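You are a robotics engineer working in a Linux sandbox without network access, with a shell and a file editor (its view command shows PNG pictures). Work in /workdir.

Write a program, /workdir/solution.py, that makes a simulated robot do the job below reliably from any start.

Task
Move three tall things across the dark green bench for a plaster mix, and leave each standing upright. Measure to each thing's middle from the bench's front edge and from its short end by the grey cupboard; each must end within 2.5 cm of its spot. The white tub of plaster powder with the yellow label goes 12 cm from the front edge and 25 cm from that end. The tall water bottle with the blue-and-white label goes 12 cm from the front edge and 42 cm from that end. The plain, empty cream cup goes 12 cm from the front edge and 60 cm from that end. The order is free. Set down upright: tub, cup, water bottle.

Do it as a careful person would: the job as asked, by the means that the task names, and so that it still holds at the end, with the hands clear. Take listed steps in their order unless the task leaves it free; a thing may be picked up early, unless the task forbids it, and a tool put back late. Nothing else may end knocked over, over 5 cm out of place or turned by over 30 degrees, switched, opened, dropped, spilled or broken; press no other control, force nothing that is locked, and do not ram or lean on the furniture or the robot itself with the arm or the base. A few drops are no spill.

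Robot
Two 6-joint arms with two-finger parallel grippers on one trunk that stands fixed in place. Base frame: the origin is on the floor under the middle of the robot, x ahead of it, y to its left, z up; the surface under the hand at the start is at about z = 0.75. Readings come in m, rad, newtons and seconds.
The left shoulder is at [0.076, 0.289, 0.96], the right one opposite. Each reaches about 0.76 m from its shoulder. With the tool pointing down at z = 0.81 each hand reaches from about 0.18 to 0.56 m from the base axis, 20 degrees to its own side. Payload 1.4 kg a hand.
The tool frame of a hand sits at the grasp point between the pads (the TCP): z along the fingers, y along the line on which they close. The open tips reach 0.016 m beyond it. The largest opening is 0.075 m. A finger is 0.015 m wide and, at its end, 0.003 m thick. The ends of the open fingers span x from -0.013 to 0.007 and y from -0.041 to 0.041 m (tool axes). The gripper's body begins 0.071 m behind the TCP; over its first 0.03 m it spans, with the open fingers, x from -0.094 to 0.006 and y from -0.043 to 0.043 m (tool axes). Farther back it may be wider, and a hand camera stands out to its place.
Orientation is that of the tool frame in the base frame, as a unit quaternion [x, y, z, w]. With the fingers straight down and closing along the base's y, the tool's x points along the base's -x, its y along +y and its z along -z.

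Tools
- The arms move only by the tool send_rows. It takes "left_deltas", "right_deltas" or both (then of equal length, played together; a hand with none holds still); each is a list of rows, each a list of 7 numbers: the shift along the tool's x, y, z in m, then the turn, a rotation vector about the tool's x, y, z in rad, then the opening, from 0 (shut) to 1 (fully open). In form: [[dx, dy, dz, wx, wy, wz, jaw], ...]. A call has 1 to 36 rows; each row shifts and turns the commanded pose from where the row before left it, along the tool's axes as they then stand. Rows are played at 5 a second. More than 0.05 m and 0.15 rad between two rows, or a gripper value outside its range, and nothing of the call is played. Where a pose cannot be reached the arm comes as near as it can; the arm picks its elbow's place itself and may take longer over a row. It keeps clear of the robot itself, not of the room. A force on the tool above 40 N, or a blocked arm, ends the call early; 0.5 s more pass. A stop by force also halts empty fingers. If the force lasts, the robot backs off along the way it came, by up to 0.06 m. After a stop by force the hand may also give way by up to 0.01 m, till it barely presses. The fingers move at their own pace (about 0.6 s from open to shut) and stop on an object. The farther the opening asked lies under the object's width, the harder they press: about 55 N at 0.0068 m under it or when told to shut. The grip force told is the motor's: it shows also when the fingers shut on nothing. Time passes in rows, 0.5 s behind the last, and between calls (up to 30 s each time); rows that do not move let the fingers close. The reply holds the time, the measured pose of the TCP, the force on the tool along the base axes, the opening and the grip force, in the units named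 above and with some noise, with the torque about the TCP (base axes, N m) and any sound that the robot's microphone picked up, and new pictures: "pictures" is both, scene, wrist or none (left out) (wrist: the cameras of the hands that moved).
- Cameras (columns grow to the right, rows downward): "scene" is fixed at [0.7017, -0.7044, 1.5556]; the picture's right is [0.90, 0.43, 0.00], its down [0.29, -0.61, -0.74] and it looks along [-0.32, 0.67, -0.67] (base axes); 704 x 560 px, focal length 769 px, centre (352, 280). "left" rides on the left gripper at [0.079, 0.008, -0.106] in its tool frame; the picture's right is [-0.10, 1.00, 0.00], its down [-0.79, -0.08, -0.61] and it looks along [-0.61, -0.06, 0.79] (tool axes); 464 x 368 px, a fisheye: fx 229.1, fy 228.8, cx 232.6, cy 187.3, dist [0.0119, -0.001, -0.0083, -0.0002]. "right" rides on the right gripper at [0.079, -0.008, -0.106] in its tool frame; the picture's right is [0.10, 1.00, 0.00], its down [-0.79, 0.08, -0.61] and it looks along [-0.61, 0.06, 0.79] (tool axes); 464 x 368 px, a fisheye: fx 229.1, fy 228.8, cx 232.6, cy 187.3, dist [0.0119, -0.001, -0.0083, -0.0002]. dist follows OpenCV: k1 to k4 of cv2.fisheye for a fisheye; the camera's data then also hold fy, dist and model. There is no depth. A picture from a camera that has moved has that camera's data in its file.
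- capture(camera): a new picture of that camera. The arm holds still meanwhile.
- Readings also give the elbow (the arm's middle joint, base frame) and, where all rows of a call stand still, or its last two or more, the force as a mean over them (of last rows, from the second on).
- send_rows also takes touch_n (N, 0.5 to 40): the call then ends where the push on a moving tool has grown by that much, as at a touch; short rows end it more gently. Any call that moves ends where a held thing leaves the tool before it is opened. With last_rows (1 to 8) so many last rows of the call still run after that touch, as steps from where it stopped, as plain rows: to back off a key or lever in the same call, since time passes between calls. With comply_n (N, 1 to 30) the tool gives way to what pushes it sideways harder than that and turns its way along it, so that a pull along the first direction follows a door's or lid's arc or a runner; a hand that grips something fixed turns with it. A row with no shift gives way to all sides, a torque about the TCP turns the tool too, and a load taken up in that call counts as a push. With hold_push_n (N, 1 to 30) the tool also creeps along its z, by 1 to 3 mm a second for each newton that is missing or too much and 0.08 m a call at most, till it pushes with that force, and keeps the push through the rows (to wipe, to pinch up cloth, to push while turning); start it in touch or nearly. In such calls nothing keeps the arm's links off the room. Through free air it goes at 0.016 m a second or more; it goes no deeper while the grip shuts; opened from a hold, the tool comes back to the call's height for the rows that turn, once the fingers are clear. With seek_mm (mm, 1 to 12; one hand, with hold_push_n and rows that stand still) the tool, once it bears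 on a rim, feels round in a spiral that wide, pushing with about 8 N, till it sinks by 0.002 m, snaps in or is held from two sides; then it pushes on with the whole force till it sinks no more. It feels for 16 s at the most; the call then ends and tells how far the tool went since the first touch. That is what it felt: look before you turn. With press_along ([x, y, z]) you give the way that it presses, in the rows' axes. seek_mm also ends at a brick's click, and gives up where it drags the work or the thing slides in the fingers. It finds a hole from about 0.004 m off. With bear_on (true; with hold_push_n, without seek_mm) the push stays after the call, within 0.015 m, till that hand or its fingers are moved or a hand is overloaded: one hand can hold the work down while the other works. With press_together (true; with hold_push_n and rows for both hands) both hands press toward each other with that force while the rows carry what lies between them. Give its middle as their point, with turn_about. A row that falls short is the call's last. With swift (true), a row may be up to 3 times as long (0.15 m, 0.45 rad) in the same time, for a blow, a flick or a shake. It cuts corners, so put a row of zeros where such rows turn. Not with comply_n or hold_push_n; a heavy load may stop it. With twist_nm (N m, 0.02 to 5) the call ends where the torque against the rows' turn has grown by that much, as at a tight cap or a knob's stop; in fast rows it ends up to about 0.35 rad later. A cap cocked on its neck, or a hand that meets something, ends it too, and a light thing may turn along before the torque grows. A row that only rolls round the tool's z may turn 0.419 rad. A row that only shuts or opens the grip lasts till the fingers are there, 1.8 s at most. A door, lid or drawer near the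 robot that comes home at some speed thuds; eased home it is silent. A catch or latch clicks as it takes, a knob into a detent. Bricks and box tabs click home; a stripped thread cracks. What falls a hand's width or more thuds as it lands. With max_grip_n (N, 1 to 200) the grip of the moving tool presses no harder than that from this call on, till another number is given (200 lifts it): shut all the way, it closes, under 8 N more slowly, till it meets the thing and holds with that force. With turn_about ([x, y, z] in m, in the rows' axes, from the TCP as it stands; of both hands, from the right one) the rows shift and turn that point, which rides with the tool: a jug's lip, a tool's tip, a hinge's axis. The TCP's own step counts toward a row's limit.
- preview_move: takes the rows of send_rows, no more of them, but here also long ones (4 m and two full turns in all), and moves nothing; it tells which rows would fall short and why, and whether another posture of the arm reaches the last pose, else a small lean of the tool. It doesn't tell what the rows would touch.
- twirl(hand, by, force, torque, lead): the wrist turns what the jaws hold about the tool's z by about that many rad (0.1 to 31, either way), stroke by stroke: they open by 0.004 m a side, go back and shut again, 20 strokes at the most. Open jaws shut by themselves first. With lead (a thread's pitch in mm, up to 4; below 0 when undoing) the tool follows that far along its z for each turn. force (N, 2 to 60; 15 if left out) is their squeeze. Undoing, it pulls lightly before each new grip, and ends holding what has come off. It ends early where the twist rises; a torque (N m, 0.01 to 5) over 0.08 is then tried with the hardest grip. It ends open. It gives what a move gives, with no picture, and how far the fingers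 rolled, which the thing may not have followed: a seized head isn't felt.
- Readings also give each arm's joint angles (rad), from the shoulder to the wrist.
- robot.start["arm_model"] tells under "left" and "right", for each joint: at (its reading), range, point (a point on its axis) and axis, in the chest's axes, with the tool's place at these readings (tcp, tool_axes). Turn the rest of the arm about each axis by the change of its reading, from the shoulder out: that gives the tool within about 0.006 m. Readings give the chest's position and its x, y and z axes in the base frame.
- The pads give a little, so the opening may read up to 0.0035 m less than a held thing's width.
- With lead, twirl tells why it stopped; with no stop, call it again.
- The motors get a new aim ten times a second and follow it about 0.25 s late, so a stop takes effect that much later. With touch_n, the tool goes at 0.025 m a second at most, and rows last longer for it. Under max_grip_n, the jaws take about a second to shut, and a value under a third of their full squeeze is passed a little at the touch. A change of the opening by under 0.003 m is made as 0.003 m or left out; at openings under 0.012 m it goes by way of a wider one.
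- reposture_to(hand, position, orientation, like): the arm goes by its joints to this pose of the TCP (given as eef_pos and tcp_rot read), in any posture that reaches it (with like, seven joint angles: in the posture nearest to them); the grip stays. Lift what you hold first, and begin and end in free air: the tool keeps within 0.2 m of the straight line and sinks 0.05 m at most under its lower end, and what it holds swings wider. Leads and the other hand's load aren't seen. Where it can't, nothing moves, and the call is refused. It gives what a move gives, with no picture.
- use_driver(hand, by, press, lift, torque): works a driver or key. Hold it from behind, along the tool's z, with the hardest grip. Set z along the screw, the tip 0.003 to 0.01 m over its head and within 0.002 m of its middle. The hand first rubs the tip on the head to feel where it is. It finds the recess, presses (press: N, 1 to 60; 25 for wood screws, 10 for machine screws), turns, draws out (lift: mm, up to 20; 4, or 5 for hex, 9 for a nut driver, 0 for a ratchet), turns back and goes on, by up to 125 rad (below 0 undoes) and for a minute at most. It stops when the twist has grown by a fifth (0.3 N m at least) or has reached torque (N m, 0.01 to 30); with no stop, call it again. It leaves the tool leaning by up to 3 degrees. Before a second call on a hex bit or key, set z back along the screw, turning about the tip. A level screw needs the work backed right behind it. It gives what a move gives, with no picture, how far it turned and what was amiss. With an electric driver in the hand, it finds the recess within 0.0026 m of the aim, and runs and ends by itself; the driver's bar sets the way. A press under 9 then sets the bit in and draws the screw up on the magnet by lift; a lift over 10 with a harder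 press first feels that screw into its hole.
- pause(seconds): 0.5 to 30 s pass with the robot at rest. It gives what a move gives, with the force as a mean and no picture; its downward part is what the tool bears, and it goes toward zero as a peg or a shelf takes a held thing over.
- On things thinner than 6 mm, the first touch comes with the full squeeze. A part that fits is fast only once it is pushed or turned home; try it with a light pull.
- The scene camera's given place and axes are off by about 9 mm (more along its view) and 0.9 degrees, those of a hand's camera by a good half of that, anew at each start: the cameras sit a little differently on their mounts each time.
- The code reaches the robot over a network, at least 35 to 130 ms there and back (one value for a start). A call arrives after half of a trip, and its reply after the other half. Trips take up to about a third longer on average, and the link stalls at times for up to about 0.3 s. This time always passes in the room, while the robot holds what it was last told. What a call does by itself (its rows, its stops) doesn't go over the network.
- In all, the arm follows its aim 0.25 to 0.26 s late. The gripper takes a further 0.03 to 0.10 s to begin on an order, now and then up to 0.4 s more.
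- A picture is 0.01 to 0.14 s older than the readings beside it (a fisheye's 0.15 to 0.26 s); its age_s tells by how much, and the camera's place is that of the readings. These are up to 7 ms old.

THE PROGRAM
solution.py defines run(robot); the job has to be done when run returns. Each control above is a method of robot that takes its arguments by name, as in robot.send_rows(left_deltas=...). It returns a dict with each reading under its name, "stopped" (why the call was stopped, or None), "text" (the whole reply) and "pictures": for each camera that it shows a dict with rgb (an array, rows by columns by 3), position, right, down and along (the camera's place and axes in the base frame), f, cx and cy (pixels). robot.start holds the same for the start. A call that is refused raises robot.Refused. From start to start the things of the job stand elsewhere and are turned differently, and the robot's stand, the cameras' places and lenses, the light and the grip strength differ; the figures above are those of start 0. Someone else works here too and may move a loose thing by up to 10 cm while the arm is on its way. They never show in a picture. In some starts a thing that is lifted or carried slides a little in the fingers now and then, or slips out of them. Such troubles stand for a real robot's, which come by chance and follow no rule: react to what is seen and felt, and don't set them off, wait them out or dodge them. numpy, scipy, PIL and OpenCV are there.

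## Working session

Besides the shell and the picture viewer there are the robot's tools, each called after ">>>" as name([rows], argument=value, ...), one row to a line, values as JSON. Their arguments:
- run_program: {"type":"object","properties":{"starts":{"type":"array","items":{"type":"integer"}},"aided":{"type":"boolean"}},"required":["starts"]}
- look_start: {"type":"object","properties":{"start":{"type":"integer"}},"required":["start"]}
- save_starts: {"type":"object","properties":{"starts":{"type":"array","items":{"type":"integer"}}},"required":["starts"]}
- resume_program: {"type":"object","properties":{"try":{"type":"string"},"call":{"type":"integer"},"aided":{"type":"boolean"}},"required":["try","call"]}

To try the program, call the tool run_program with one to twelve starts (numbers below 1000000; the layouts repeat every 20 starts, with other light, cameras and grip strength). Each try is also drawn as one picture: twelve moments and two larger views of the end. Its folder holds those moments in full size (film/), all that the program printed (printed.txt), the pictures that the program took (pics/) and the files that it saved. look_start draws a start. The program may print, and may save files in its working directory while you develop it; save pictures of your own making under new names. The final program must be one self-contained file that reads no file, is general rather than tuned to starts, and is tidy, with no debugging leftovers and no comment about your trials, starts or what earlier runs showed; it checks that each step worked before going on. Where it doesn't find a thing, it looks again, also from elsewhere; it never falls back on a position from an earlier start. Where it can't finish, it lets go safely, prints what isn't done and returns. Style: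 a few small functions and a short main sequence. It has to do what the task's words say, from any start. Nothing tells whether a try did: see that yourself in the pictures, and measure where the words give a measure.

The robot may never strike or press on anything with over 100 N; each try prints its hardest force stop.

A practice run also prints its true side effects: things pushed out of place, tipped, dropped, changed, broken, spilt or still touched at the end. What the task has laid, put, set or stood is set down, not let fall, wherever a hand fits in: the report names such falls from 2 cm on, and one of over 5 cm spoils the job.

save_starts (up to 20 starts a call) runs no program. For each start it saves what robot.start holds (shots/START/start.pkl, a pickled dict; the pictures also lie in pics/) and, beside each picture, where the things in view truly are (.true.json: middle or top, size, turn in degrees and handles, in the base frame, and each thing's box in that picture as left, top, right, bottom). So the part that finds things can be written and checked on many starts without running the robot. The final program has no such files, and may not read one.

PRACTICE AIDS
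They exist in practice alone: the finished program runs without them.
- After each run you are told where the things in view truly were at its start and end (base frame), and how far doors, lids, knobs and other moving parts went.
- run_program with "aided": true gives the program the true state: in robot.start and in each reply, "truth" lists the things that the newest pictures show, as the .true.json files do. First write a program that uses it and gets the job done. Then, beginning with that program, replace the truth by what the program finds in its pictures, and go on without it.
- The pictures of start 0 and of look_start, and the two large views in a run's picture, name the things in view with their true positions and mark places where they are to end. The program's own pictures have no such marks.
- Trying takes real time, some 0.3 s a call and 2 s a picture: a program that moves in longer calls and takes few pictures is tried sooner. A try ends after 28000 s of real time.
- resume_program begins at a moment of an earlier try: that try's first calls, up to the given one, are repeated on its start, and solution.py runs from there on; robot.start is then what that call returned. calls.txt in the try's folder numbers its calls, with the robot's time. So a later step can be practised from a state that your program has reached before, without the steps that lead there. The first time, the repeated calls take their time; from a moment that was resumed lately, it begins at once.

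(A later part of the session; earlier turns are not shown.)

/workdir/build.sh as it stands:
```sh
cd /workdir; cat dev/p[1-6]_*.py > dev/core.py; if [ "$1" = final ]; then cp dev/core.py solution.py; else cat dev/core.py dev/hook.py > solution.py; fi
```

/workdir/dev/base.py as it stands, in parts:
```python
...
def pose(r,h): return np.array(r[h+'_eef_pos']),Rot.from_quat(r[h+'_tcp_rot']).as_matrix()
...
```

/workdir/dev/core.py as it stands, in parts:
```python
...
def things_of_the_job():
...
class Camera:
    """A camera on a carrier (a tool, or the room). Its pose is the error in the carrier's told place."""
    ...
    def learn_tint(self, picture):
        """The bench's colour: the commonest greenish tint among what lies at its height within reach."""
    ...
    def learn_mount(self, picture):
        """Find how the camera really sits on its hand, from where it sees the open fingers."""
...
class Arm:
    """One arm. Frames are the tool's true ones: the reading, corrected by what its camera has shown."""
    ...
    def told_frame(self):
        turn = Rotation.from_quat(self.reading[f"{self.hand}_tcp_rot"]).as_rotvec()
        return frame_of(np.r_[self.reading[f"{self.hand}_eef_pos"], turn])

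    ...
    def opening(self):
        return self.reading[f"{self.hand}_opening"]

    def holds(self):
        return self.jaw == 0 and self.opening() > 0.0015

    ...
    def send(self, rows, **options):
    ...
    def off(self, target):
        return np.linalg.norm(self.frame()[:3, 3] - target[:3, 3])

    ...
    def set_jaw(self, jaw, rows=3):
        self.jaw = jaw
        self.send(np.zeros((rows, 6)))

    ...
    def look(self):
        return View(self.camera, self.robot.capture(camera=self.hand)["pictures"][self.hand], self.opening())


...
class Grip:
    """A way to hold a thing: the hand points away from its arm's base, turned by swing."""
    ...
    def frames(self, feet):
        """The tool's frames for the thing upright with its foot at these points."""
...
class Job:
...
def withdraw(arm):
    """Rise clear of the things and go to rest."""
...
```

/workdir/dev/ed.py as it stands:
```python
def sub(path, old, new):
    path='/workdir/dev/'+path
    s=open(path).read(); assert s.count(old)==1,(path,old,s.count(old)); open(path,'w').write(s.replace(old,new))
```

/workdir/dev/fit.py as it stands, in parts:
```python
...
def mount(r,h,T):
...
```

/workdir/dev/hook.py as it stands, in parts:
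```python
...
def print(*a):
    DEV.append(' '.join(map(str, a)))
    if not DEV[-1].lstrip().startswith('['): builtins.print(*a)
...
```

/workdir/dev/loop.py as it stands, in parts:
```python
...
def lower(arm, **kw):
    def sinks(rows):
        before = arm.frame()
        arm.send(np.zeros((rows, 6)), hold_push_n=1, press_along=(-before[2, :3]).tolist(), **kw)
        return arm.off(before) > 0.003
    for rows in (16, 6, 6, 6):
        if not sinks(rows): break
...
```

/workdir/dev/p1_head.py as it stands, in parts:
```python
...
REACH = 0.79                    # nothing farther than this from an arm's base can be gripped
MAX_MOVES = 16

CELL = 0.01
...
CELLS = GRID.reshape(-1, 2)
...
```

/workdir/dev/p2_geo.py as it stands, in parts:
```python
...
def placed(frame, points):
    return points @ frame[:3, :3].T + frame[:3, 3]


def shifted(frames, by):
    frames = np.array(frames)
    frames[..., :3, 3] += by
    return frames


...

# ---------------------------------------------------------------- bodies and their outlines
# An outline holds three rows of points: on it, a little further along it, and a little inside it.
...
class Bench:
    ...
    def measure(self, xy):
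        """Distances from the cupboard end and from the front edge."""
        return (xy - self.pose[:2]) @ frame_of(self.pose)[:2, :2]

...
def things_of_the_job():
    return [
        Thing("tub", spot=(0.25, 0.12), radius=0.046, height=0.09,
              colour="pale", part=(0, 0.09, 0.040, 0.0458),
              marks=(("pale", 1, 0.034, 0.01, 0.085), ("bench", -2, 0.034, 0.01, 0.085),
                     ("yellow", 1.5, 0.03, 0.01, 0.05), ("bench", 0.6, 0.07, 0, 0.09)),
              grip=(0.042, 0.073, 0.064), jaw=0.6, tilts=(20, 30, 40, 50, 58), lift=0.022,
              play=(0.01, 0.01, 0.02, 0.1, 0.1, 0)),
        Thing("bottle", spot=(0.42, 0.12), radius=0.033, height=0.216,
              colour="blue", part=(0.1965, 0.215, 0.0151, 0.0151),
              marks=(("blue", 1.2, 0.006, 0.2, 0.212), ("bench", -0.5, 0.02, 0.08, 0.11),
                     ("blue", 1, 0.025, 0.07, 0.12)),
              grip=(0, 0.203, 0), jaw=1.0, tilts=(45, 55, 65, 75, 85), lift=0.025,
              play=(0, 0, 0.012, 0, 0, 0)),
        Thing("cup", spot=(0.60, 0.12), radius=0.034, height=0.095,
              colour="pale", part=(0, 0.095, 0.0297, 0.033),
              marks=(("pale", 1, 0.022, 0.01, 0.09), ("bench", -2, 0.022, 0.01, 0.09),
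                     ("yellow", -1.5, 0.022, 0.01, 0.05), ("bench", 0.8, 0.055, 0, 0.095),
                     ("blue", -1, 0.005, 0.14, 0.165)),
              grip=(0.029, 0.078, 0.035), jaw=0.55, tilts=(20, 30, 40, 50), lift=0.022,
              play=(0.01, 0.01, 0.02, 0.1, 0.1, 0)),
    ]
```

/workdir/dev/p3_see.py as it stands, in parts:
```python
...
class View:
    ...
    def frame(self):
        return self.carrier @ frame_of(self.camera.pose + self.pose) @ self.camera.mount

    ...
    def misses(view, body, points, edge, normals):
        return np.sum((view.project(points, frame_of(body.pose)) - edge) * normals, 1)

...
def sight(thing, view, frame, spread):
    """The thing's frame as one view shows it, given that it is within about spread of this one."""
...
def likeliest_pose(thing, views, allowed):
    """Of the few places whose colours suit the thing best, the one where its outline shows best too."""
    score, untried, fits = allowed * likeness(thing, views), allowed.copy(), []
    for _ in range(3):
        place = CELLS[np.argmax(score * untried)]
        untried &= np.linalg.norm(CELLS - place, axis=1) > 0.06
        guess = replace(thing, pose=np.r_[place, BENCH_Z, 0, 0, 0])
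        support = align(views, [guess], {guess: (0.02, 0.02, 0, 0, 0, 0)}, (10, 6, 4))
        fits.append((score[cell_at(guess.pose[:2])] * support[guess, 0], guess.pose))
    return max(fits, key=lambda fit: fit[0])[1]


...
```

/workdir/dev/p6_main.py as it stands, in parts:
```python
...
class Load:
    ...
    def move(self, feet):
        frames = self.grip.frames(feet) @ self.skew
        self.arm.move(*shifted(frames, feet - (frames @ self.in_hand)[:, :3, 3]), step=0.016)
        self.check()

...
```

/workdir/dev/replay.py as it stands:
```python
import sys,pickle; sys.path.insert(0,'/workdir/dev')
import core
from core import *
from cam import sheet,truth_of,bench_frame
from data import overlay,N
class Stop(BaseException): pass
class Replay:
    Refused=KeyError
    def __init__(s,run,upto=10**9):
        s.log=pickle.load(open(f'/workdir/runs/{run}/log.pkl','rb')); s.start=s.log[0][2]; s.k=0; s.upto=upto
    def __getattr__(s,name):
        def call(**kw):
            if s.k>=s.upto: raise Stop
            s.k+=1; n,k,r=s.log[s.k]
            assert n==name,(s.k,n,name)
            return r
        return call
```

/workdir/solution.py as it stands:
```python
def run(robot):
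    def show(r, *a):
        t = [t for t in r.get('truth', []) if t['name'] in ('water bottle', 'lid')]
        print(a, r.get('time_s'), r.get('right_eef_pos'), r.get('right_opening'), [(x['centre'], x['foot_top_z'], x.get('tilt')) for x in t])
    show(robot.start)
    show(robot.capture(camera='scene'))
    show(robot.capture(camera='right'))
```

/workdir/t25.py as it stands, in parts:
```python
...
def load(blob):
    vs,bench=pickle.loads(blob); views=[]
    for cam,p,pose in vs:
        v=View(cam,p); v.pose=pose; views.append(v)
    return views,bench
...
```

```bash
cd /workdir && cat dev/p4_arm.py dev/p5_plan.py
```

```text
# ---------------------------------------------------------------- moving

class Arm:
    """One arm. Frames are the tool's true ones: the reading, corrected by what its camera has shown."""

    def __init__(self, robot, hand):
        self.robot, self.hand, self.reading, self.jaw = robot, hand, robot.start, 1.0
        self.base = np.array([0.06, 0.3 * SIDES[hand]])
        self.camera = Camera(hand, robot.start["pictures"][hand], self.told_frame())

    def told_frame(self):
        turn = Rotation.from_quat(self.reading[f"{self.hand}_tcp_rot"]).as_rotvec()
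        return frame_of(np.r_[self.reading[f"{self.hand}_eef_pos"], turn])

    def frame(self):
        return self.told_frame() @ frame_of(self.camera.pose)

    def opening(self):
        return self.reading[f"{self.hand}_opening"]

    def holds(self):
        return self.jaw == 0 and self.opening() > 0.0015

    def reaches(self, frames):
        """Whether the arm gets to these frames with its elbow and wrist short of their ends."""
        frames = frames @ np.linalg.inv(frame_of(self.camera.pose))
        fingers = frames[..., :3, 2]
        wrist = (frames @ (-0.044, 0, -0.1663, 1))[..., :3] - (*self.base, 0.96)
        out = np.hypot(wrist[..., 0], wrist[..., 1])
        pitch = np.arctan2(-fingers[..., 2], np.sum(fingers[..., :2] * wrist[..., :2], -1) / out)
        ahead, up = out - 0.02 - 0.074 * np.cos(pitch), wrist[..., 2] + 0.074 * np.sin(pitch)
        span = np.hypot(ahead, up)
        bend = np.arccos(np.clip((0.2522 ** 2 + span ** 2 - 0.264 ** 2) / (2 * 0.2522 * span), -1, 1))
        wrist_angle = pitch + np.arctan2(up, ahead) - bend - 0.24
        return (span > 0.11) & (span < 0.506) & (abs(wrist_angle) < 1.46) & (wrist[..., 0] > 0.03)

    def overhead(self, frame):
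        """The frame raised till the whole hand clears the things, and drawn back into reach."""
        lowest = np.min(placed(frame, HAND_BALLS[:, :3])[:, 2] - HAND_BALLS[:, 3])
        raised = shifted(frame, (0, 0, max(TRAVEL_Z - lowest, 0)))
        back = np.r_[self.base - frame[:2, 3], 0]
        options = np.array([shifted(raised, share * back) for share in np.arange(0, 0.3, 0.01)])
        return options[np.argmax(self.reaches(options))]

    def send(self, rows, **options):
        for first in range(0, len(rows), 36):
            deltas = [[*map(float, row), self.jaw] for row in rows[first:first + 36]]
            try:
                self.reading = self.robot.send_rows(**{f"{self.hand}_deltas": deltas}, pictures="none", **options)
            except self.robot.Refused as refusal:
                raise Mishap(f"the {self.hand} arm refused to move: {refusal}") from refusal
            if self.reading["stopped"]:
                raise Mishap(f"the {self.hand} arm stopped: {self.reading['stopped']}")

    def move(self, *targets, step=0.035):
        """Go through these frames in straight lines, by at most step a row."""
        rows, now = [], self.told_frame()
        for target in targets:
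            target = target @ np.linalg.inv(frame_of(self.camera.pose))
            shift, turn = np.split(pose_of(np.linalg.inv(now) @ target), 2)
            count = int(max(np.linalg.norm(shift) / step, np.linalg.norm(turn) / 0.1)) + 1
            for done in range(count):
                rows.append(np.r_[Rotation.from_rotvec(-turn * done / count).apply(shift), turn] / count)
            now = target
        self.send(rows + [np.zeros(6)] * 2)
        if self.off(targets[-1]) > 0.035:
            raise Mishap(f"the {self.hand} hand did not get where it was sent")

    def off(self, target):
        return np.linalg.norm(self.frame()[:3, 3] - target[:3, 3])

    def settle(self, target, within):
        """Make up for sag and friction till the tool is at the target."""
        for _ in range(6):
            if self.off(target) < within:
                return
            self.move(target, step=0.012)
        if self.off(target) > within + 0.008:
            raise Mishap(f"the {self.hand} hand stays {self.off(target):.3f} m off its aim")

    def set_jaw(self, jaw, rows=3):
        self.jaw = jaw
        self.send(np.zeros((rows, 6)))

    def lookout(self, name):
        *position, heading, tilt = LOOKOUTS[name][self.hand]
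        return tool_frames(position, np.radians(heading), np.radians(tilt))

    def look(self):
        return View(self.camera, self.robot.capture(camera=self.hand)["pictures"][self.hand], self.opening())


# ---------------------------------------------------------------- planning

@dataclass
class Grip:
    """A way to hold a thing: the hand points away from its arm's base, turned by swing."""
    thing: Thing
    arm: Arm
    tilt: float
    swing: float
    side: int

    def frames(self, feet):
        """The tool's frames for the thing upright with its foot at these points."""
        aside, height, lean = self.thing.grip
        ahead = 0.026 * (self.tilt - 0.52) * abs(self.side)  # puts the pads' middle on the rim
        heading = np.arctan2(*(feet[..., :2] - self.arm.base).T[::-1]) + self.swing
        offset = (ahead + 1j * self.side * aside) * np.exp(1j * heading)
        positions = feet + at_height(np.stack([offset.real, offset.imag], -1), height)
        return tool_frames(positions, heading, self.tilt, -self.side * lean)


@dataclass
class Move:
    cost: float
    grip: Grip
    route: np.ndarray


def crowding(gap):
    """The cost per metre of passing with this much room."""
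    return np.exp(np.minimum((0.03 - gap) / 0.006, 12))


def grid_links():
    index = np.arange(len(CELLS)).reshape(GRID.shape[:2])
    pairs = [(index[:-1], index[1:]), (index[:, :-1], index[:, 1:]),
             (index[:-1, :-1], index[1:, 1:]), (index[:-1, 1:], index[1:, :-1])]
    first, second = (np.concatenate([cells.ravel() for cells in ends]) for ends in zip(*pairs))
    return first, second, np.linalg.norm(CELLS[first] - CELLS[second], axis=1)


class Planner:
    """Finds the order, grips and routes that keep the things and the hand furthest from everything."""

    def __init__(self, job):
        self.arms, self.bench, self.things, self.failed = job.arms, job.bench, job.things, job.failed
        self.links, clutter = grid_links(), job.clutter & (job.bench.inside(GRID) > 0.025)
        self.from_clutter = ndimage.distance_transform_edt(~clutter).ravel() * CELL - CELL / 2
        self.spots = {thing: job.bench.point(thing.spot) for thing in job.things}

    def thing_gap(self, thing, xy, others):
        gaps = [self.from_clutter[cell_at(xy)], self.bench.away_from(SHELF, xy), self.bench.inside(xy) + 0.01]
        gaps += [np.linalg.norm(xy - place, axis=-1) - other.radius for other, place in others]
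        return np.min(gaps, 0) - thing.radius

    def hand_gap(self, arm, frames, others):
        balls = HAND_BALLS[:, :3] @ frames[:, :3, :3].transpose(0, 2, 1) + frames[:, None, :3, 3]
        forearm = balls[:, -1:] + np.array([[0.2], [0.4]]) * ((*arm.base, 1.1) - balls[:, -1:])
        balls, radii = np.concatenate([balls, forearm], 1), np.r_[HAND_BALLS[:, 3], 0.04, 0.04]
        xy, z = balls[..., :2], balls[..., 2]

        def to_column(distance, above):
            return np.hypot(np.maximum(distance, 0), np.maximum(above, 0))

        idle = next(other for other in self.arms if other is not arm).lookout("rest")
        gaps = [z - BENCH_Z, self.bench.away_from(SHELF, xy), to_column(xy[..., 0] - 0.14, z - 0.92),
                to_column(self.from_clutter[cell_at(xy)], z - CLUTTER_TOP),
                np.linalg.norm(balls - placed(idle, np.array((-0.03, 0, -0.09))), axis=-1) - 0.12]
        gaps += [to_column(np.linalg.norm(xy - place, axis=-1) - other.radius, z - BENCH_Z - other.height)
                 for other, place in others]
        return (np.min(gaps, 0) - radii).min(1)

    def descent_cost(self, grip, xy, others):
        """The cost of the hand's way between overhead and its grip on the thing at xy."""
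        frame = grip.frames(at_height(xy, BENCH_Z))
        hover = shifted(frame, (0, 0, HOVER))
        way = np.concatenate([[frame], np.linspace(hover, grip.arm.overhead(hover), 4)])
        if not grip.arm.reaches(way).all():
            return np.inf
        return 0.03 * crowding(self.hand_gap(grip.arm, way, others)).sum()

    def grips(self, thing):
        sides = (1, -1) if thing.grip[0] else (0,)
        for arm, tilt, swing, side in product(self.arms, thing.tilts, (0, -25, 25), sides):
            grip = Grip(thing, arm, np.radians(tilt), np.radians(swing), side)
            yield grip, 0.004 * (tilt + abs(swing)) + 0.1 * self.failed.count(grip) ** 3

    def carries(self, thing, xy, others):
        """For each grip on the thing at xy: the cost of carrying it to each cell, and the way back."""
        first, second, length = self.links
        on_bench = np.flatnonzero(self.bench.inside(CELLS) > thing.radius)
        room = crowding(self.thing_gap(thing, CELLS, others))
        for grip, awkward in self.grips(thing):
            fixed = awkward + self.descent_cost(grip, xy, others)
            if fixed > 50:
                continue
            frames = grip.frames(at_height(CELLS[on_bench], BENCH_Z + thing.lift / 2))
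            within = grip.arm.reaches(frames)
            cells, toll = on_bench[within], np.full(len(CELLS), np.inf)
            toll[cells] = 1 + room[cells] + crowding(self.hand_gap(grip.arm, frames[within], others))
            weights = length * (toll[first] + toll[second]) / 2
            usable = np.isfinite(weights)
            graph = csr_matrix((weights[usable], (first[usable], second[usable])), shape=(len(CELLS),) * 2)
            costs, previous = dijkstra(graph, directed=False, indices=int(cell_at(xy)), return_predecessors=True)
            yield grip, fixed + costs, previous

    def best_move(self, carries, start, end, others):
        options = [(costs[cell_at(end)] + self.descent_cost(grip, end, others), grip, previous)
                   for grip, costs, previous in carries]
        cost, grip, previous = min(options, key=lambda option: option[0], default=(np.inf, None, None))
        if np.isinf(cost):
            return Move(cost, None, np.array([start, end]))
        cells = [cell_at(end)]
        while previous[cells[-1]] >= 0:
            cells.append(previous[cells[-1]])
        route = ndimage.uniform_filter1d(CELLS[cells[::-1]], 3, axis=0, mode="nearest")
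        return Move(cost, grip, np.vstack([start, route[2:-2:2], end]))

    def bring(self, thing, places):
        """The moves that bring one thing to its spot: one, or two with a change of grip between."""
        others = [(other, place) for other, place in places.items() if other is not thing]
        start, spot = places[thing], self.spots[thing]
        outward = list(self.carries(thing, start, others))
        direct = self.best_move(outward, start, spot, others)
        if direct.cost < 2.5 or not outward:
            return [direct]
        inward = list(self.carries(thing, spot, others))
        if not inward:
            return [direct]
        both = sum(np.min([costs for _, costs, _ in ways], 0) for ways in (outward, inward))
        both += 0.1 * crowding(self.thing_gap(thing, CELLS, others) - 0.02)
        relays = [[direct]]
        for cell in np.argsort(both)[:400:20]:
            first = self.best_move(outward, start, CELLS[cell], others)
            last = self.best_move(inward, spot, CELLS[cell], others)
            relays.append([first, Move(last.cost + 1, last.grip, last.route[::-1])])
        return min(relays, key=total_cost)

    def park(self, thing, places):
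        """A move that takes a thing out of the way of the others and of their spots."""
        others = [(other, place) for other, place in places.items() if other is not thing]
        ways = [(other, point) for other, place in others for point in np.linspace(place, self.spots[other], 12)]
        outward = list(self.carries(thing, places[thing], others))
        costs = np.min([costs for _, costs, _ in outward] or [np.zeros(len(CELLS))], 0)
        cell = np.argmin(costs + 0.01 * crowding(self.thing_gap(thing, CELLS, ways) - 0.03))
        return self.best_move(outward, places[thing], CELLS[cell], others)

    def best_order(self, todo, places):
        @cache
        def moves_of(thing, done):
            return self.bring(thing, {**places, **{other: self.spots[other] for other in done}})

        def finish(done):
            options = [moves_of(thing, done) + finish(done | {thing}) for thing in todo if thing not in done]
            return min(options, key=total_cost, default=[])

        return finish(frozenset())

    def next_move(self, todo):
        places = {thing: thing.pose[:2].copy() for thing in self.things}
        plans = [self.best_order(todo, places)]
        if total_cost(plans[0]) > 12:
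            for thing in self.things:
                aside = self.park(thing, places)
                if aside.cost < 6 and np.linalg.norm(aside.route[-1] - aside.route[0]) > 0.03:
                    then_todo = todo if thing in todo else [*todo, thing]
                    plans.append([aside] + self.best_order(then_todo, {**places, thing: aside.route[-1]}))
        move = min(plans, key=total_cost)[0]
        if move.cost > 60:
            raise Mishap("there is no clear way to move anything")
        return move


def total_cost(moves):
    return sum(min(move.cost, 1000) * (1 - 0.01 * number) for number, move in enumerate(moves))
```

```bash
cd /workdir && cat dev/p6_main.py; cat dev/hook.py
```

```text
# ---------------------------------------------------------------- the job

class Job:
    def __init__(self, robot):
        self.robot, self.things = robot, things_of_the_job()
        self.arms = [Arm(robot, hand) for hand in SIDES]
        self.scene = Camera("scene", robot.start["pictures"]["scene"])
        self.bench = self.clutter = self.bare = self.last_views = self.last_look = None
        self.reported, self.failed = np.zeros(GRID.shape[:2], bool), []
        self.misses = dict.fromkeys(self.things, np.inf)

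    def look_from_scene(self):
        return View(self.scene, self.robot.capture(camera="scene")["pictures"]["scene"])

    def learn_cameras(self):
        self.scene.learn_tint(self.robot.start["pictures"]["scene"])
        for arm in self.arms:
            arm.move(arm.lookout("near"))
            picture = self.robot.capture(camera=arm.hand)["pictures"][arm.hand]
            arm.camera.learn_tint(picture)
            arm.camera.learn_mount(picture)

    def gather_views(self, lookouts):
        views = []
        for arm, name in product(self.arms, lookouts):
            arm.move(arm.lookout(name))
            views.append(arm.look())
        return views + [self.look_from_scene()]

    def find_bench(self, views, spreads):
        fresh = self.bench is None
        bench = rough_bench(views) if fresh else self.bench
        spreads[bench] = (0.05, 0.05, 0, 0, 0, 0.1)
        support = align(views, [bench], spreads, (32, 24, 16, 10, 6) if fresh else (10, 6))
        self.bench = bench if min(support[bench, 0], support[bench, 1]) >= 20 else None
        if self.bench is None:
            raise Mishap("the bench's edges are not in sight")

    def find_things(self, views, spreads):
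        allowed = (self.bench.inside(CELLS) > 0.02) & (self.bench.away_from(BOARD, CELLS) > 0.02)
        allowed &= np.any([np.linalg.norm(CELLS - arm.base, axis=1) < REACH for arm in self.arms], 0)
        for thing in self.things:
            thing.pose = likeliest_pose(thing, views, allowed)
            allowed &= np.linalg.norm(CELLS - thing.pose[:2], axis=1) > thing.radius + 0.02
            spreads[thing] = (0.03, 0.03, 0, 0, 0, 0)
        support = align(views, [self.bench, *self.things], spreads, (8, 5, 3))
        for thing in self.things:
            if support[thing, 0] < 55:
                raise Mishap(f"the {thing.name} is not seen standing upright")

    def survey(self, lookouts=QUICK_LOOK):
        """Measure the bench, the things and the clutter."""
        views, self.last_look = self.gather_views(lookouts), lookouts
        spreads = {owner: owner.spread for view in views for owner in (view, view.camera)}
        try:
            self.find_bench(views, spreads)
            self.find_things(views, spreads)
        except Mishap as mishap:
            self.look_again(mishap)
            return
        self.clutter, self.bare = cluttered_cells(views, self.things), bare_cells(views)
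        self.last_views = {view.camera: view for view in views}
        for thing in self.things:
            self.misses[thing] = np.linalg.norm(self.bench.measure(thing.pose[:2]) - thing.spot)

    def look_again(self, mishap):
        """Survey from more places before taking the mishap for final."""
        if self.last_look == THOROUGH_LOOK:
            raise mishap
        print(f"Looking again: {mishap}.")
        self.survey(THOROUGH_LOOK)

    def check_nothing_moved(self, busy, load=None):
        """Bare bench where something stood at the survey means that it has been moved since."""
        views = [self.look_from_scene()] + [arm.look() for arm in self.arms if arm is not busy]
        for view in views:
            view.pose = self.last_views[view.camera].pose
        stood = self.clutter & (self.bench.away_from(BOARD, GRID) > 0.02) & (self.bench.inside(GRID) > 0.02)
        for thing in self.things:
            stood |= np.linalg.norm(GRID - thing.pose[:2], axis=-1) < thing.radius
        carried = [load.thing, replace(load.thing, pose=pose_of(load.frame()))] if load else []
        bare = bare_cells(views, colour="top", but_behind=carried)
        uncovered = ndimage.binary_erosion(stood & ~self.bare) & bare & ~self.reported
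        if ndimage.binary_opening(uncovered, np.ones((2, 2))).sum() > 5:
            self.reported |= ndimage.binary_dilation(uncovered, iterations=3)
            raise Mishap("something on the bench seems to have been moved")

    def todo(self):
        return [thing for thing, miss in self.misses.items() if miss > CLOSE_ENOUGH]


class Load:
    """A thing in a hand, watched by that hand's camera."""

    def __init__(self, grip, foot):
        self.grip, self.arm, self.thing = grip, grip.arm, grip.thing
        self.gripped = self.in_hand = np.linalg.inv(self.arm.frame()) @ shifted(np.eye(4), foot)
        self.skew = np.linalg.inv(grip.frames(foot)) @ self.arm.frame()

    def frame(self):
        return self.arm.frame() @ self.in_hand

    def check(self):
        """Follow small slides in the fingers; a larger one calls for a new grip."""
        if not self.arm.holds():
            raise Mishap(f"the {self.thing.name} is not in the fingers")
        tool = self.arm.frame()
        seen = sight(self.thing, self.arm.look(), self.frame(), self.thing.play)
        if seen[2, 3] < (tool @ self.gripped)[2, 3] - 0.009:
            raise Mishap(f"the {self.thing.name} has slid in the fingers")
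        self.in_hand = np.linalg.inv(tool) @ seen

    def move(self, feet):
        frames = self.grip.frames(feet) @ self.skew
        self.arm.move(*shifted(frames, feet - (frames @ self.in_hand)[:, :3, 3]), step=0.016)
        self.check()

    def settle(self, foot):
        for _ in range(4):
            if np.linalg.norm(self.frame()[:3, 3] - foot) > 0.005:
                self.move(foot[None])


def pick_up(job, grip):
    """Home in on the thing from above and grip it."""
    arm, thing, foot = grip.arm, grip.thing, grip.thing.pose[:3]
    hover, middle = grip.frames(foot + (0, 0, HOVER)), np.array([0, 0, thing.grip[1]])
    arm.jaw = thing.jaw
    for frame in (arm.overhead(hover), hover):
        arm.move(frame, step=0.03)
        job.check_nothing_moved(arm)
    for height, doubt in ((0.05, 0.013), (0, 0.007), (0, 0.007)):
        seen = sight(thing, arm.look(), shifted(np.eye(4), foot), (doubt, doubt, 1.4 * doubt, 0.015, 0.015, 0))
        foot = placed(seen, middle) - middle
        arm.settle(grip.frames(foot + (0, 0, height)), 0.003)
    arm.set_jaw(0, rows=5)
    load = Load(grip, foot)
    load.check()
    return load, foot - thing.pose[:3]


def carry(job, load, route, error):
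    """Carry the load along the route just above the bench, and lower it till it nearly stands.
    The arm's error, as found at the grip, holds all along in height; sideways it fades with distance."""
    trust = np.exp(-np.linalg.norm(route - route[0], axis=1, keepdims=True) / 0.3)
    way = at_height(route + trust * error[:2], BENCH_Z + error[2] + load.thing.lift)
    load.settle(way[0])
    for leg in np.array_split(way[1:], len(way) // 8 + 1):
        job.check_nothing_moved(load.arm, load)
        load.move(leg)
    job.check_nothing_moved(load.arm, load)
    outward = route[-1] - load.arm.base
    give = 0.008 * load.grip.tilt * outward / np.linalg.norm(outward)  # of the wrist, as the bench takes the weight
    load.settle(way[-1] - np.r_[give, load.thing.lift - 0.009])


def let_go(arm, jaw):
    """Lower what the hand holds till the bench bears it, and open the fingers."""
    def sinks(rows):
        before = arm.frame()
        arm.send(np.zeros((rows, 6)), hold_push_n=1, press_along=(-before[2, :3]).tolist())
        return arm.off(before) > 0.003

    with suppress(Mishap):
        for rows in (16, 6, 6, 6):
            if not arm.holds() or not sinks(rows):
                break
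    arm.set_jaw(jaw, rows=4)


def withdraw(arm):
    """Rise clear of the things and go to rest."""
    for _ in range(3):
        with suppress(Mishap):
            now = arm.frame()
            above = shifted(now, (0, 0, min(HOVER, arm.overhead(now)[2, 3] - now[2, 3])))
            arm.move(above, step=0.015)
            arm.move(arm.overhead(above))
            arm.jaw = 1.0
            arm.move(arm.lookout("rest"))
            return
    raise Mishap(f"the {arm.hand} hand does not come away")


def perform(job, move):
    grip = move.grip
    job.misses[grip.thing] = np.inf
    try:
        load, error = pick_up(job, grip)
        carry(job, load, move.route, error)
    except Mishap as mishap:
        print(f"Starting over: {mishap}.")
        job.failed.append(grip)
    finally:
        let_go(grip.arm, grip.thing.jaw)
        withdraw(grip.arm)


def advance(job):
    """Make the best next move, and measure how things stand after it."""
    try:
        move = Planner(job).next_move(job.todo())
    except Mishap as mishap:
        job.look_again(mishap)
    else:
        perform(job, move)
        job.survey()


def run(robot):
    job = Job(robot)
    try:
        job.learn_cameras()
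        job.survey()
        for _ in range(MAX_MOVES):
            if job.todo():
                advance(job)
    except Mishap as mishap:
        print(f"Giving up: {mishap}.")
    for thing, miss in job.misses.items():
        if thing in job.todo():
            print(f"Not done: the {thing.name} is not known to stand on its spot.")
        else:
            print(f"The {thing.name} stands {100 * miss:.1f} cm from its spot.")


# ================================================================ development only
import pickle, time, traceback
np.set_printoptions(precision=4, suppress=True, linewidth=220)
import builtins
DEV = []
def print(*a):
    DEV.append(' '.join(map(str, a)))
    if not DEV[-1].lstrip().startswith('['): builtins.print(*a)
class Recorder:
    def __init__(s, robot):
        s.robot, s.start, s.Refused, s.log, s.truth = robot, robot.start, getattr(robot, 'Refused', Exception), [('start', {}, robot.start)], {}
        s.note(robot.start)
    def note(s, r):
        for t in r.get('truth', []) or []: s.truth[t['name']] = t
    def __getattr__(s, name):
        def call(**kw):
            r = getattr(s.robot, name)(**kw); s.log.append((name, kw, r)); s.note(r)
            odd = [l for l in r['text'].split('\n') if name != 'capture' and l != r['stopped'] and not l.startswith(('time_s', 'left_', 'right_', 'chest', 'left joints', 'right joints'))]
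            if odd or r['stopped']: print(f'   [{len(s.log)-1}] !!', r['stopped'], odd)
            return r
        return call
REC = None
NAMES = {'tub': 'plaster tub', 'cup': 'instrument cup', 'bottle': 'water bottle'}
def say(*a): print(f'[{len(REC.log)-1}]', *a)
def tru(thing):
    t = REC.truth.get(NAMES[thing.name])
    return None if t is None else np.r_[t['centre'][:2], t['foot_top_z'][0]]
def wrap(owner, name, after):
    f = owner[name] if isinstance(owner, dict) else getattr(owner, name)
    def g(*a, **k):
        t = time.process_time(); r = f(*a, **k); after(r, time.process_time() - t, *a); return r
    owner.__setitem__(name, g) if isinstance(owner, dict) else setattr(owner, name, g)
def mm(v): return np.round(np.asarray(v) * 1000, 1).tolist()
def after_survey(r, dt, job, *a):
    say(f'survey {dt:.1f}s bench', job.bench.pose[:2], np.degrees(job.bench.pose[5]).round(1), [(t.name, mm(job.bench.measure(t.pose[:2])), None if tru(t) is None else mm(t.pose[:2] - tru(t)[:2])) for t in job.things])
wrap(Job, 'survey', after_survey)
wrap(Planner, 'next_move', lambda m, dt, *a: say(f'plan {dt:.1f}s', m.grip.thing.name, m.grip.arm.hand, 'tilt', np.degrees(m.grip.tilt).round(), 'swing', np.degrees(m.grip.swing).round(), 'side', m.grip.side, 'cost', round(m.cost, 2), m.route[0], m.route[-1], len(m.route)))
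G = globals()
LAST = {}
wrap(G, 'align', lambda r, dt, *a: LAST.update(s=[int(v) for v in r.values()]))
def state(g):
    t = REC.truth.get(NAMES[g.thing.name], {}); a = g.arm
    return f"tcp {a.frame()[:3,3]} open {a.opening()} F {a.reading[a.hand+'_ft_force']} gf {a.reading[a.hand+'_grasp_force']} true {tru(g.thing)} tilt {t.get('tilt')}"
wrap(G, 'sight', lambda r, dt, t, view, f, *a: say('  sight', r[:3,3], 'd', mm(r[:3,3] - f[:3,3]), LAST['s'], 'true', tru(t), REC.truth.get(NAMES[t.name], {}).get('tilt'), 'open', LAST['g'].arm.opening()))
wrap(G, 'pick_up', lambda r, dt, job, g, *a: say('  picked', state(g), 'err', mm(r[1])))
wrap(G, 'carry', lambda r, dt, job, l, *a: say('  carried', state(l.grip), 'foot', l.frame()[:3,3]))
wrap(Planner, 'next_move', lambda m, dt, *a: LAST.update(g=m.grip))
wrap(Arm, 'set_jaw', lambda r, dt, arm, jaw, *a: jaw and say('  opened', state(LAST['g'])))
_run = run
def run(robot):
    global REC
    REC = Recorder(robot)
    try: _run(REC)
    finally:
        if hasattr(robot, 'Refused'): pickle.dump(REC.log, open('log.pkl', 'wb')); open('dev.txt', 'w').write('\n'.join(DEV) + '\n')
```

```bash
cd /workdir && cat dev/probe.py dev/loop.py dev/ed.py t30.py t28.py; ls; ls runs | tail -30
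```

```text
np.set_printoptions(precision=4, suppress=True, linewidth=220)
def run(robot):
    hand = [h for h in SIDES if h in robot.start['pictures']][0]
    class Spy:
        start, Refused = robot.start, robot.Refused
        def send_rows(self, **kw):
            kw['pictures'] = 'wrist'
            r = robot.send_rows(**kw); show(r, len(kw[hand + '_deltas']), kw.get('hold_push_n')); return r
    def show(r, *a):
        t = {t['name']: t for t in r.get('truth', [])}
        R = Rotation.from_quat(r[hand + '_tcp_rot']).as_matrix(); p = np.array(r[hand + '_eef_pos'])
        b, l = t.get('water bottle'), t.get('lid')
        print(a, p, 'tilt %.1f' % np.degrees(np.arccos(-R[2, 2])), 'Fz', r[hand + '_ft_force'][2], 'open', r[hand + '_opening'], 'gf', r[hand + '_grasp_force'], r['stopped'], b and (b['centre'], b['foot_top_z'][0], b.get('tilt')), 'lid in tool', l and (1000 * (l['centre'] - p) @ R).round())
    show(robot.start)
    arm = Arm(Spy(), hand); arm.jaw = 0
    trial(arm)
def lower(arm):
    def sinks(rows):
        before = arm.frame()
        arm.send(np.zeros((rows, 6)), hold_push_n=1, press_along=(-before[2, :3]).tolist())
        return arm.off(before) > 0.003
    for rows in (16, 6, 6, 6):
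        if not sinks(rows): break

np.set_printoptions(precision=4, suppress=True, linewidth=220)
S = {}
def peek(arm):
    r = arm.robot.capture(camera=arm.hand)
    t = {t['name']: t for t in r.get('truth', [])}
    f = arm.told_frame(); b, l = t['water bottle'], t['lid']
    S.update(b=b, l=l)
    return '%s tilt %s z %d' % ((1000 * (l['centre'] - f[:3, 3]) @ f[:3, :3]).round().astype(int), b.get('tilt'), round(1000 * b['foot_top_z'][0]) - 750)
def lower(arm, **kw):
    def sinks(rows):
        before = arm.frame()
        arm.send(np.zeros((rows, 6)), hold_push_n=1, press_along=(-before[2, :3]).tolist(), **kw)
        return arm.off(before) > 0.003
    for rows in (16, 6, 6, 6):
        if not sinks(rows): break
def run(robot):
    hand = [h for h in SIDES if h in robot.start['pictures']][0]
    arm = Arm(robot, hand); arm.jaw = 0
    lower(arm); arm.move(shifted(arm.frame(), (0, 0, 0.008))); arm.set_jaw(1.0, rows=4); peek(arm)
    home = np.array(S['l']['centre'][:2])
    for name, height, tilt, force in TRIALS:
        lid = np.array(S['l']['centre'])
        if S['b'].get('tilt', 0) > 20: print('fallen'); return
        heading = np.arctan2(*(lid[:2] - arm.base)[::-1])
        target = tool_frames(np.r_[lid[:2], 0.75 + height], heading, np.radians(tilt))
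        arm.move(shifted(target, (0, 0, 0.03)), step=0.012)
        arm.settle(target, 0.0025)
        arm.jaw = 0; arm.send(np.zeros((7, 6)), max_grip_n=force)
        up = shifted(arm.frame(), np.r_[home - lid[:2], 0.025]); arm.move(up, step=0.016); arm.settle(up, 0.005)
        arm.settle(shifted(up, (0, 0, -0.016)), 0.005)
        a = peek(arm); b = globals()[name](arm); c = peek(arm)
        print(name, height, tilt, force, '| held', a, '| down', b, '| open', c, 'STUCK' * (S['b'].get('tilt', 0) > 1))
        if S['b'].get('tilt', 0) > 1:
            arm.send([[-0.005, 0, -0.0015, 0, 0, 0]]); arm.send(np.zeros((5, 6))); peek(arm)
def plain(arm):
    lower(arm); b = peek(arm); arm.set_jaw(1.0, rows=4); return b
def unload(arm):
    lower(arm); arm.move(shifted(arm.frame(), (0, 0, 0.008))); b = peek(arm); arm.set_jaw(1.0, rows=4); return b
def sub(path, old, new):
    path='/workdir/dev/'+path
    s=open(path).read(); assert s.count(old)==1,(path,old,s.count(old)); open(path,'w').write(s.replace(old,new))
import sys,json; sys.path.insert(0,'dev')
from t24 import *
run=sys.argv[1]; hand=sys.argv[2]
class R: pass
r=R(); r.start=pickle.load(open(f"shots/{run.split('start')[1]}/start.pkl",'rb')); job=Job(r)
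def pic(n):
    p=json.load(open(f'runs/{run}/pics/{n}_{hand}.json')); p['rgb']=np.array(Image.open(f'runs/{run}/pics/{n}_{hand}.png').convert('RGB')); return p
arm=job.arms[hand=='right']; p=pic('002' if hand=='left' else '004'); arm.camera.learn_tint(p); arm.camera.learn_mount(p)
t=job.things[1]; ims=[];ims2=[]
_a=core.align
def al(*a): s=_a(*a); print('  support',list(s.values()),a[1][0].pose[2].round(4)); return s
core.align=al
for n in sys.argv[3:]:
    v=View(arm.camera,pic(n),0.03)
    f=shifted(np.eye(4),v.carrier[:3,3]-(0,0,0.203)); print(n,f[2,3].round(4))
    try: s=sight(t,v,f,t.play)
    except Mishap as m: print(m); s=f
    v.picture['rgb']=(255*(v.picture['rgb']/255.)**0.5).astype(np.uint8)
    ims.append(overlay(v,[replace(t,pose=pose_of(s))],4)[600:1040,680:1140])
    b=v.maps['blue']; b=np.dstack([np.where(np.isnan(b),0.5,b),np.nan_to_num(b),np.nan_to_num(b)]); ims2.append(cv2.resize((255*b).astype(np.uint8),None,fx=4,fy=4,interpolation=0)[600:1040,680:1140])
sheet(ims+ims2,len(ims),'a')
# all surveys: does the new finder agree with the old result / plausible places
import sys,glob,os; sys.path.insert(0,'dev')
from t25 import *
def one(f):
    out=[]
    for blob in pickle.load(open(f,'rb')):
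        views,bench=load(blob)
        job=Job.__new__(Job); job.bench=bench; job.things=things_of_the_job()
        class A: pass
        job.arms=[A(),A()]
        for a,y in zip(job.arms,(.3,-.3)): a.base=np.array([.06,y])
        sp={o:o.spread for v in views for o in (v,v.camera)}; sp[bench]=(0.05,0.05,0,0,0,0.1)
        S={}
        def al(*a):
            s=_a(*a); S['s']=s; return s
        core.align=al
        job.find_things(views,sp)
        out.append(' '.join('%d,%d/%d'%(*np.round(100*bench.measure(t.pose[:2])),S['s'][t,0]) for t in job.things))
    return f[3:-4]+' '+' | '.join(out)
_a=core.align
if __name__=='__main__':
    from multiprocessing import Pool
    for x in Pool(2).imap(one,sorted(glob.glob('sv/*.pkl'))): print(x,flush=True)
build.sh
dev
final_v2.py
kin0.py
pics
runs
score.py
shots
solution.py
start0
summary.py
sv
t1.py
t10.py
t11.py
t12.py
t13.py
t14.py
t15.py
t16.py
t17.py
t18.py
t19.py
t2.py
t20.py
t21.py
t22.py
t23.py
t24.py
t25.py
t26.py
t27.py
t28.py
t29.py
t3.py
t30.py
t4.py
t5.py
t6.py
t7.py
t8.py
t9.py
t_ik.py
v
016_start27
016_start28
016_start29
016_start30
016_start31
017_start24
017_start28
019_start32
019_start48
020_start34
020_start48
021_start33
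021_start35
021_start36
021_start37
021_start38
021_start39
021_start43
021_start44
021_start45
021_start52
021_start54
021_start68
022_start33
023_start33
024_start33
025_start33
026_start33
027_start33
028_start33
```

```bash
cd /workdir && PYTHONPATH=dev python3 - <<'EOF'
from ed import sub
sub('p2_geo.py', 'grip=(0, 0.203, 0)', 'grip=(0, 0.207, 0)')
sub('p1_head.py', "MAX_MOVES = 16\n", "STRAY = 0.2                     # a thing is sought this far round where it was last known\nMAX_MOVES = 16\n")
sub('p2_geo.py', '''# ---------------------------------------------------------------- bodies and their outlines''',
'''def cells_near(points, distance):
    return np.linalg.norm(CELLS[:, None] - points, axis=-1).min(1) < distance


# ---------------------------------------------------------------- bodies and their outlines''')
sub('p3_see.py', "untried &= np.linalg.norm(CELLS - place, axis=1) > 0.06", "untried &= ~cells_near([place], 0.06)")
sub('p6_main.py', "        self.misses = dict.fromkeys(self.things, np.inf)\n",
"        self.misses, self.whereabouts = dict.fromkeys(self.things, np.inf), dict.fromkeys(self.things, True)\n")
sub('p6_main.py', '''        allowed &= np.any([np.linalg.norm(CELLS - arm.base, axis=1) < REACH for arm in self.arms], 0)
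        for thing in self.things:
            thing.pose = likeliest_pose(thing, views, allowed)
            allowed &= np.linalg.norm(CELLS - thing.pose[:2], axis=1) > thing.radius + 0.02
''', '''        allowed &= cells_near([arm.base for arm in self.arms], REACH)
        for thing in self.things:
            thing.pose = likeliest_pose(thing, views, allowed & self.whereabouts[thing])
            allowed &= ~cells_near([thing.pose[:2]], thing.radius + 0.02)
''')
sub('p6_main.py', '''            self.misses[thing] = np.linalg.norm(self.bench.measure(thing.pose[:2]) - thing.spot)
''', '''            self.misses[thing] = np.linalg.norm(self.bench.measure(thing.pose[:2]) - thing.spot)
            self.whereabouts[thing] = cells_near([thing.pose[:2]], STRAY)
''')
sub('p6_main.py', '''    job.misses[grip.thing] = np.inf
''', '''    job.misses[grip.thing], job.whereabouts[grip.thing] = np.inf, cells_near(move.route, STRAY)
''')
sub('p6_main.py', '''def let_go(arm, jaw):
    """Lower what the hand holds till the bench bears it, and open the fingers."""
    def sinks(rows):
        before = arm.frame()
        arm.send(np.zeros((rows, 6)), hold_push_n=1, press_along=(-before[2, :3]).tolist())
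        return arm.off(before) > 0.003

    with suppress(Mishap):
        for rows in (16, 6, 6, 6):
            if not arm.holds() or not sinks(rows):
                break
    arm.set_jaw(jaw, rows=4)
''', '''def lower(arm):
    """Sink till the bench bears what the hand holds."""
    for rows in (16, 6, 6, 6):
        before = arm.frame()
        if arm.holds():
            arm.send(np.zeros((rows, 6)), hold_push_n=1, press_along=(-before[2, :3]).tolist())
        if arm.off(before) < 0.003:
            return


def come_free(grip):
    """A thing that has followed one of the opening fingers clings to it: slide that finger down off it."""
    arm, middle = grip.arm, np.array([0, 0, grip.thing.grip[1]])
    for _ in range(3):
        tool = arm.frame()
        foot = 2 * tool[:3, 3] - grip.frames(tool[:3, 3])[:3, 3]
        seen = sight(grip.thing, arm.look(), shifted(np.eye(4), foot), (0.015, 0.015, 0.015, 0.015, 0.015, 0))
        aside = (placed(seen, middle) - middle - foot) @ tool[:3, 1]
        if abs(aside) < 0.012:
            return
        dipped = shifted(tool, (0, 0, -0.008))
        arm.move(dipped, shifted(dipped, aside * tool[:3, 1] / 2), step=0.004)


def let_go(grip):
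    """Set down what the hand holds, and open the fingers."""
    with suppress(Mishap):
        lower(grip.arm)
    held = grip.arm.holds()
    grip.arm.set_jaw(grip.thing.jaw, rows=4)
    if held:
        with suppress(Mishap):
            come_free(grip)
''')
sub('p6_main.py', "        let_go(grip.arm, grip.thing.jaw)\n", "        let_go(grip)\n")
EOF
sh build.sh; grep -n "" runs/021_start33/calls.txt | sed -n 150,175p | cut -c1-200; cat runs/022_start33/printed.txt | head -30; cat runs/026_start33/printed.txt | head -20; cat runs/027_start33/printed.txt | head -20
```

```text
150:150 182.0 s capture
151:151 182.1 s capture
152:152 182.2 s capture
153:153 185.7 s send_rows
154:154 185.7 s capture
155:155 185.9 s capture
156:156 186.0 s capture
157:157 189.4 s send_rows
158:158 189.4 s capture
159:159 189.6 s capture
160:160 189.7 s capture
161:161 191.1 s send_rows
162:162 191.2 s capture
163:163 192.4 s send_rows
164:164 192.4 s capture
165:165 196.3 s send_rows
166:166 198.1 s send_rows
167:167 200.3 s send_rows
168:168 202.2 s send_rows
169:169 203.8 s send_rows
170:170 206.2 s send_rows
171:171 208.1 s send_rows
172:172 208.2 s capture
173:173 210.4 s send_rows
174:174 210.4 s capture
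175:175 213.0 s send_rows
() 192.4 [0.3426, -0.0761, 0.9564] [-0.273, 0.753, 0.197, 0.565] F [-0.2, 0.6, -0.5] T [-0.07, 0.0, -0.05] open 0.0302 None [([0.341, -0.077, 0.865], [0.758, 0.972], 0)]
     ['taken']
(16, 1) 196.2 [0.3461, -0.0725, 0.9482] [-0.269, 0.742, 0.201, 0.58] F [-0.6, -1.0, 2.7] T [-0.14, 0.05, 0.03] open 0.0302 None [([0.347, -0.072, 0.857], [0.749, 0.966], 2)]
     []
(6, 1) 198.0 [0.3474, -0.0719, 0.9479] [-0.267, 0.737, 0.203, 0.586] F [-1.4, 0.2, 3.7] T [-0.16, 0.13, -0.02] open 0.0302 None [([0.349, -0.07, 0.858], [0.749, 0.966], 3)]
     []
(4, None) 200.2 [0.3477, -0.072, 0.9482] [-0.267, 0.737, 0.203, 0.586] F [-1.1, 0.4, 0.9] T [-0.06, 0.03, 0.01] open 0.075 None [([0.364, -0.085, 0.858], [0.749, 0.967], 4)]
     []
(7, None) 202.2 [0.3457, -0.0726, 1.0037] [-0.273, 0.748, 0.201, 0.57] F [0.3, -0.8, -1.4] T [-0.05, -0.08, 0.06] open 0.075 None [([0.37, -0.081, 0.856], [0.75, 0.963], 0)]
     []
(5, None) 203.8 [0.3479, -0.0713, 1.0747] [-0.267, 0.738, 0.203, 0.586] F [0.0, -1.2, -2.4] T [0.0, -0.06, 0.03] open 0.075 None [([0.37, -0.081, 0.856], [0.75, 0.963], 0)]
     []
(9, None) 206.2 [0.2605, -0.289, 1.0726] [-0.199, 0.911, 0.078, 0.352] F [-0.1, 0.7, -2.7] T [0.01, 0.0, -0.06] open 0.075 None [([0.37, -0.081, 0.856], [0.75, 0.963], 0)]
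     []
plain 0.212 75 200 | held [2 2 1] tilt 0 z 8 | down [1 2 1] tilt 3 z -1 | open [ 0  3 10] tilt 0 z 0 
plain 0.209 75 200 | held [-2  1  0] tilt 1 z 9 | down [-3  1  0] tilt 3 z -1 | open [-8 -1 11] tilt 0 z 0 
plain 0.206 75 200 | held [-3  2  0] tilt 0 z 10 | down [-4  2 -1] tilt 2 z -1 | open [-4  1  7] tilt 0 z 0 
plain 0.203 75 200 | held [-6  2 -2] tilt 1 z 9 | down [-8  2 -2] tilt 2 z -1 | open [-9  0  6] tilt 0 z 0 
plain 0.201 75 200 | held [-8  2 -3] tilt 1 z 8 | down [-9  2 -3] tilt 2 z -1 | open [-14   1   4] tilt 0 z 0 
plain 0.199 75 200 | held [-10   1  -3] tilt 1 z 9 | down [-11   1  -3] tilt 2 z -1 | open [-12   0   6] tilt 0 z 0 
plain 0.197 75 200 | held [-14   2  -3] tilt 0 z 9 | down [-14   2  -3] tilt 3 z -1 | open [-15  -7   6] tilt 0 z 0 
plain 0.195 75 200 | held [-15   2  -3] tilt 0 z 7 | down [-16   1  -3] tilt 3 z -1 | open [-24   2   8] tilt 0 z 0 
plain 0.193 75 200 | held [-17   2  -4] tilt 1 z 13 | down [-19   1  -5] tilt 2 z -1 | open [-22   0   2] tilt 0 z 0 
plain 0.199 75 200 | held [-11   2  -2] tilt 0 z 8 | down [-12   1  -2] tilt 3 z -1 | open [-18   1   8] tilt 0 z 0 
plain 0.197 75 200 | held [-13   0  -3] tilt 0 z 9 | down [-14   1  -4] tilt 2 z -1 | open [-15   0   6] tilt 0 z 0 
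plain 0.201 75 200 | held [-9  1 -2] tilt 0 z 7 | down [-10   1  -2] tilt 3 z -1 | open [-11   1   9] tilt 0 z 0 
stuck [-12 -20  -5] tilt 4 z -1
up 20 [ 0.3415 -0.0759  0.9516] [-14 -22  15] tilt 5 z -2
up 20 [ 0.3402 -0.0765  0.9687] [-11 -21  16] tilt 13 z 11
up 30 [ 0.3406 -0.0769  0.9983] [-11 -21  16] tilt 13 z 40
```

```bash
cd /workdir && cat > t31.py <<'EOF'
import sys,json; sys.path.insert(0,'dev')
from t24 import *
run,hand='021_start33','right'
class R: pass
r=R(); r.start=pickle.load(open(f"shots/33/start.pkl",'rb')); job=Job(r)
def pic(n):
    p=json.load(open(f'runs/{run}/pics/{n}_{hand}.json')); p['rgb']=np.array(Image.open(f'runs/{run}/pics/{n}_{hand}.png').convert('RGB')); return p
arm=job.arms[1]; p=pic('004'); arm.camera.learn_tint(p); arm.camera.learn_mount(p)
c=arm.camera
open('dev/resume33.py','w').write(f'''
np.set_printoptions(precision=4, suppress=True, linewidth=220)
def run(robot):
    arm = Arm.__new__(Arm); arm.robot, arm.hand, arm.reading = robot, 'right', robot.start
    arm.base = np.array([0.06, -0.3]); c = arm.camera = Camera.__new__(Camera)
    c.name, c.pose, c.on_hand, c.spread = 'right', np.zeros(6), True, np.ones(6)
    c.tint, c.mount, c.told_mount = np.array({c.tint.tolist()}), np.array({c.mount.tolist()}), np.array({c.told_mount.tolist()})
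    def peek(what):
        r = robot.capture(camera='right'); t = {{t['name']: t for t in r.get('truth', [])}}
        f = arm.told_frame(); b, l = t.get('water bottle'), t.get('lid')
        print(what, f[:3, 3], l and (1000 * (l['centre'] - f[:3, 3]) @ f[:3, :3]).round(), b and (b['centre'], b.get('tilt'), b['foot_top_z'][0]))
    global sight, align
    _s, _a = sight, align
    def al(*a):
        s = _a(*a); print('   support', list(s.values())); return s
    def si(t, v, f, sp):
        peek('look')
        s = _s(t, v, f, sp); print('   seen', (1000 * (s[:3, 3] - f[:3, 3]) @ arm.frame()[:3, :3]).round()); return s
    sight, align = si, al
    grip = Grip(things_of_the_job()[1], arm, np.radians(75), 0, 0)
    arm.jaw = 0 if arm.opening() < 0.05 else 1.0
    if arm.jaw == 0: let_go(grip)
    else: come_free(grip)
    peek('free'); withdraw(arm); peek('end')
''')
EOF
python3 t31.py && cat dev/core.py dev/resume33.py > solution.py
```

```text
(no output)
```

>>> resume_program(try="021_start33", call=164, aided=true)

```text
start 33: the program ran to its end; ended at 211 s after 16 calls; force stops 0; side effects: none; picture: runs/030_start33/film.png
truly, at the start (base frame, m): plaster tub middle [0.651, -0.248, 0.795], turned -82.0 degrees; workbench top [0.595, -0.39, 0.75], turned -90.0 degrees; instrument cup middle [0.424, -0.123, 0.798], turned -180.0 degrees; water bottle middle [0.725, -0.076, 0.856], turned -145.0 degrees; green mixing bowl middle [0.614, 0.06, 0.788], turned -90.0 degrees; kitchen scale tare button middle [0.578, 0.175, 0.769], slid to -0.0 (shut 0.0, open 0.002); top bench drawer unit drawer middle [0.499, 0.05, 0.636], slid to 0.0 (shut 0.0, open 0.495); lid middle [0.725, -0.076, 0.96], turned -145.0 degrees
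truly, at the end (base frame, m): plaster tub middle [0.347, 0.102, 0.795], turned -25.0 degrees; workbench top [0.595, -0.39, 0.75], turned -90.0 degrees; instrument cup middle [0.349, -0.248, 0.798], turned 164.0 degrees; water bottle middle [0.37, -0.081, 0.856], turned -128.0 degrees; lid middle [0.37, -0.081, 0.96], turned -128.0 degrees
truly, parts that move: kitchen scale tare button slides from 0 (shut) to 2 (open) mm: -0 at the start, -0 to -0 on the way, -0 at the end; top bench drawer unit drawer slides from 0 (shut) to 495 (open) mm: 0 at the start, 0 to 0 on the way, 0 at the end; articulator upper arm turns from 0 (shut) to 115 (open) degrees: -0 at the start, -0 to -0 on the way, -0 at the end
look [ 0.3478 -0.072   0.9483] [-14. -21.   9.] ([0.37, -0.081, 0.857], 0, 0.75)
   support [np.int64(23)]
   seen [ -9. -22.  12.]
look [ 0.3512 -0.0809  0.9325] [-30. -12.   7.] ([0.37, -0.081, 0.856], 0, 0.75)
   support [np.int64(35)]
   seen [-25. -14.  11.]
look [ 0.3559 -0.0866  0.9237] [-39.  -5.   5.] ([0.37, -0.081, 0.856], 0, 0.75)
   support [np.int64(30)]
   seen [-33.  -6.   9.]
free [ 0.3559 -0.0866  0.9237] [-39.  -5.   5.] ([0.37, -0.081, 0.856], 0, 0.75)
end [ 0.2596 -0.291   1.0731] [-61. 146. 209.] ([0.37, -0.081, 0.856], 0, 0.75)
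```

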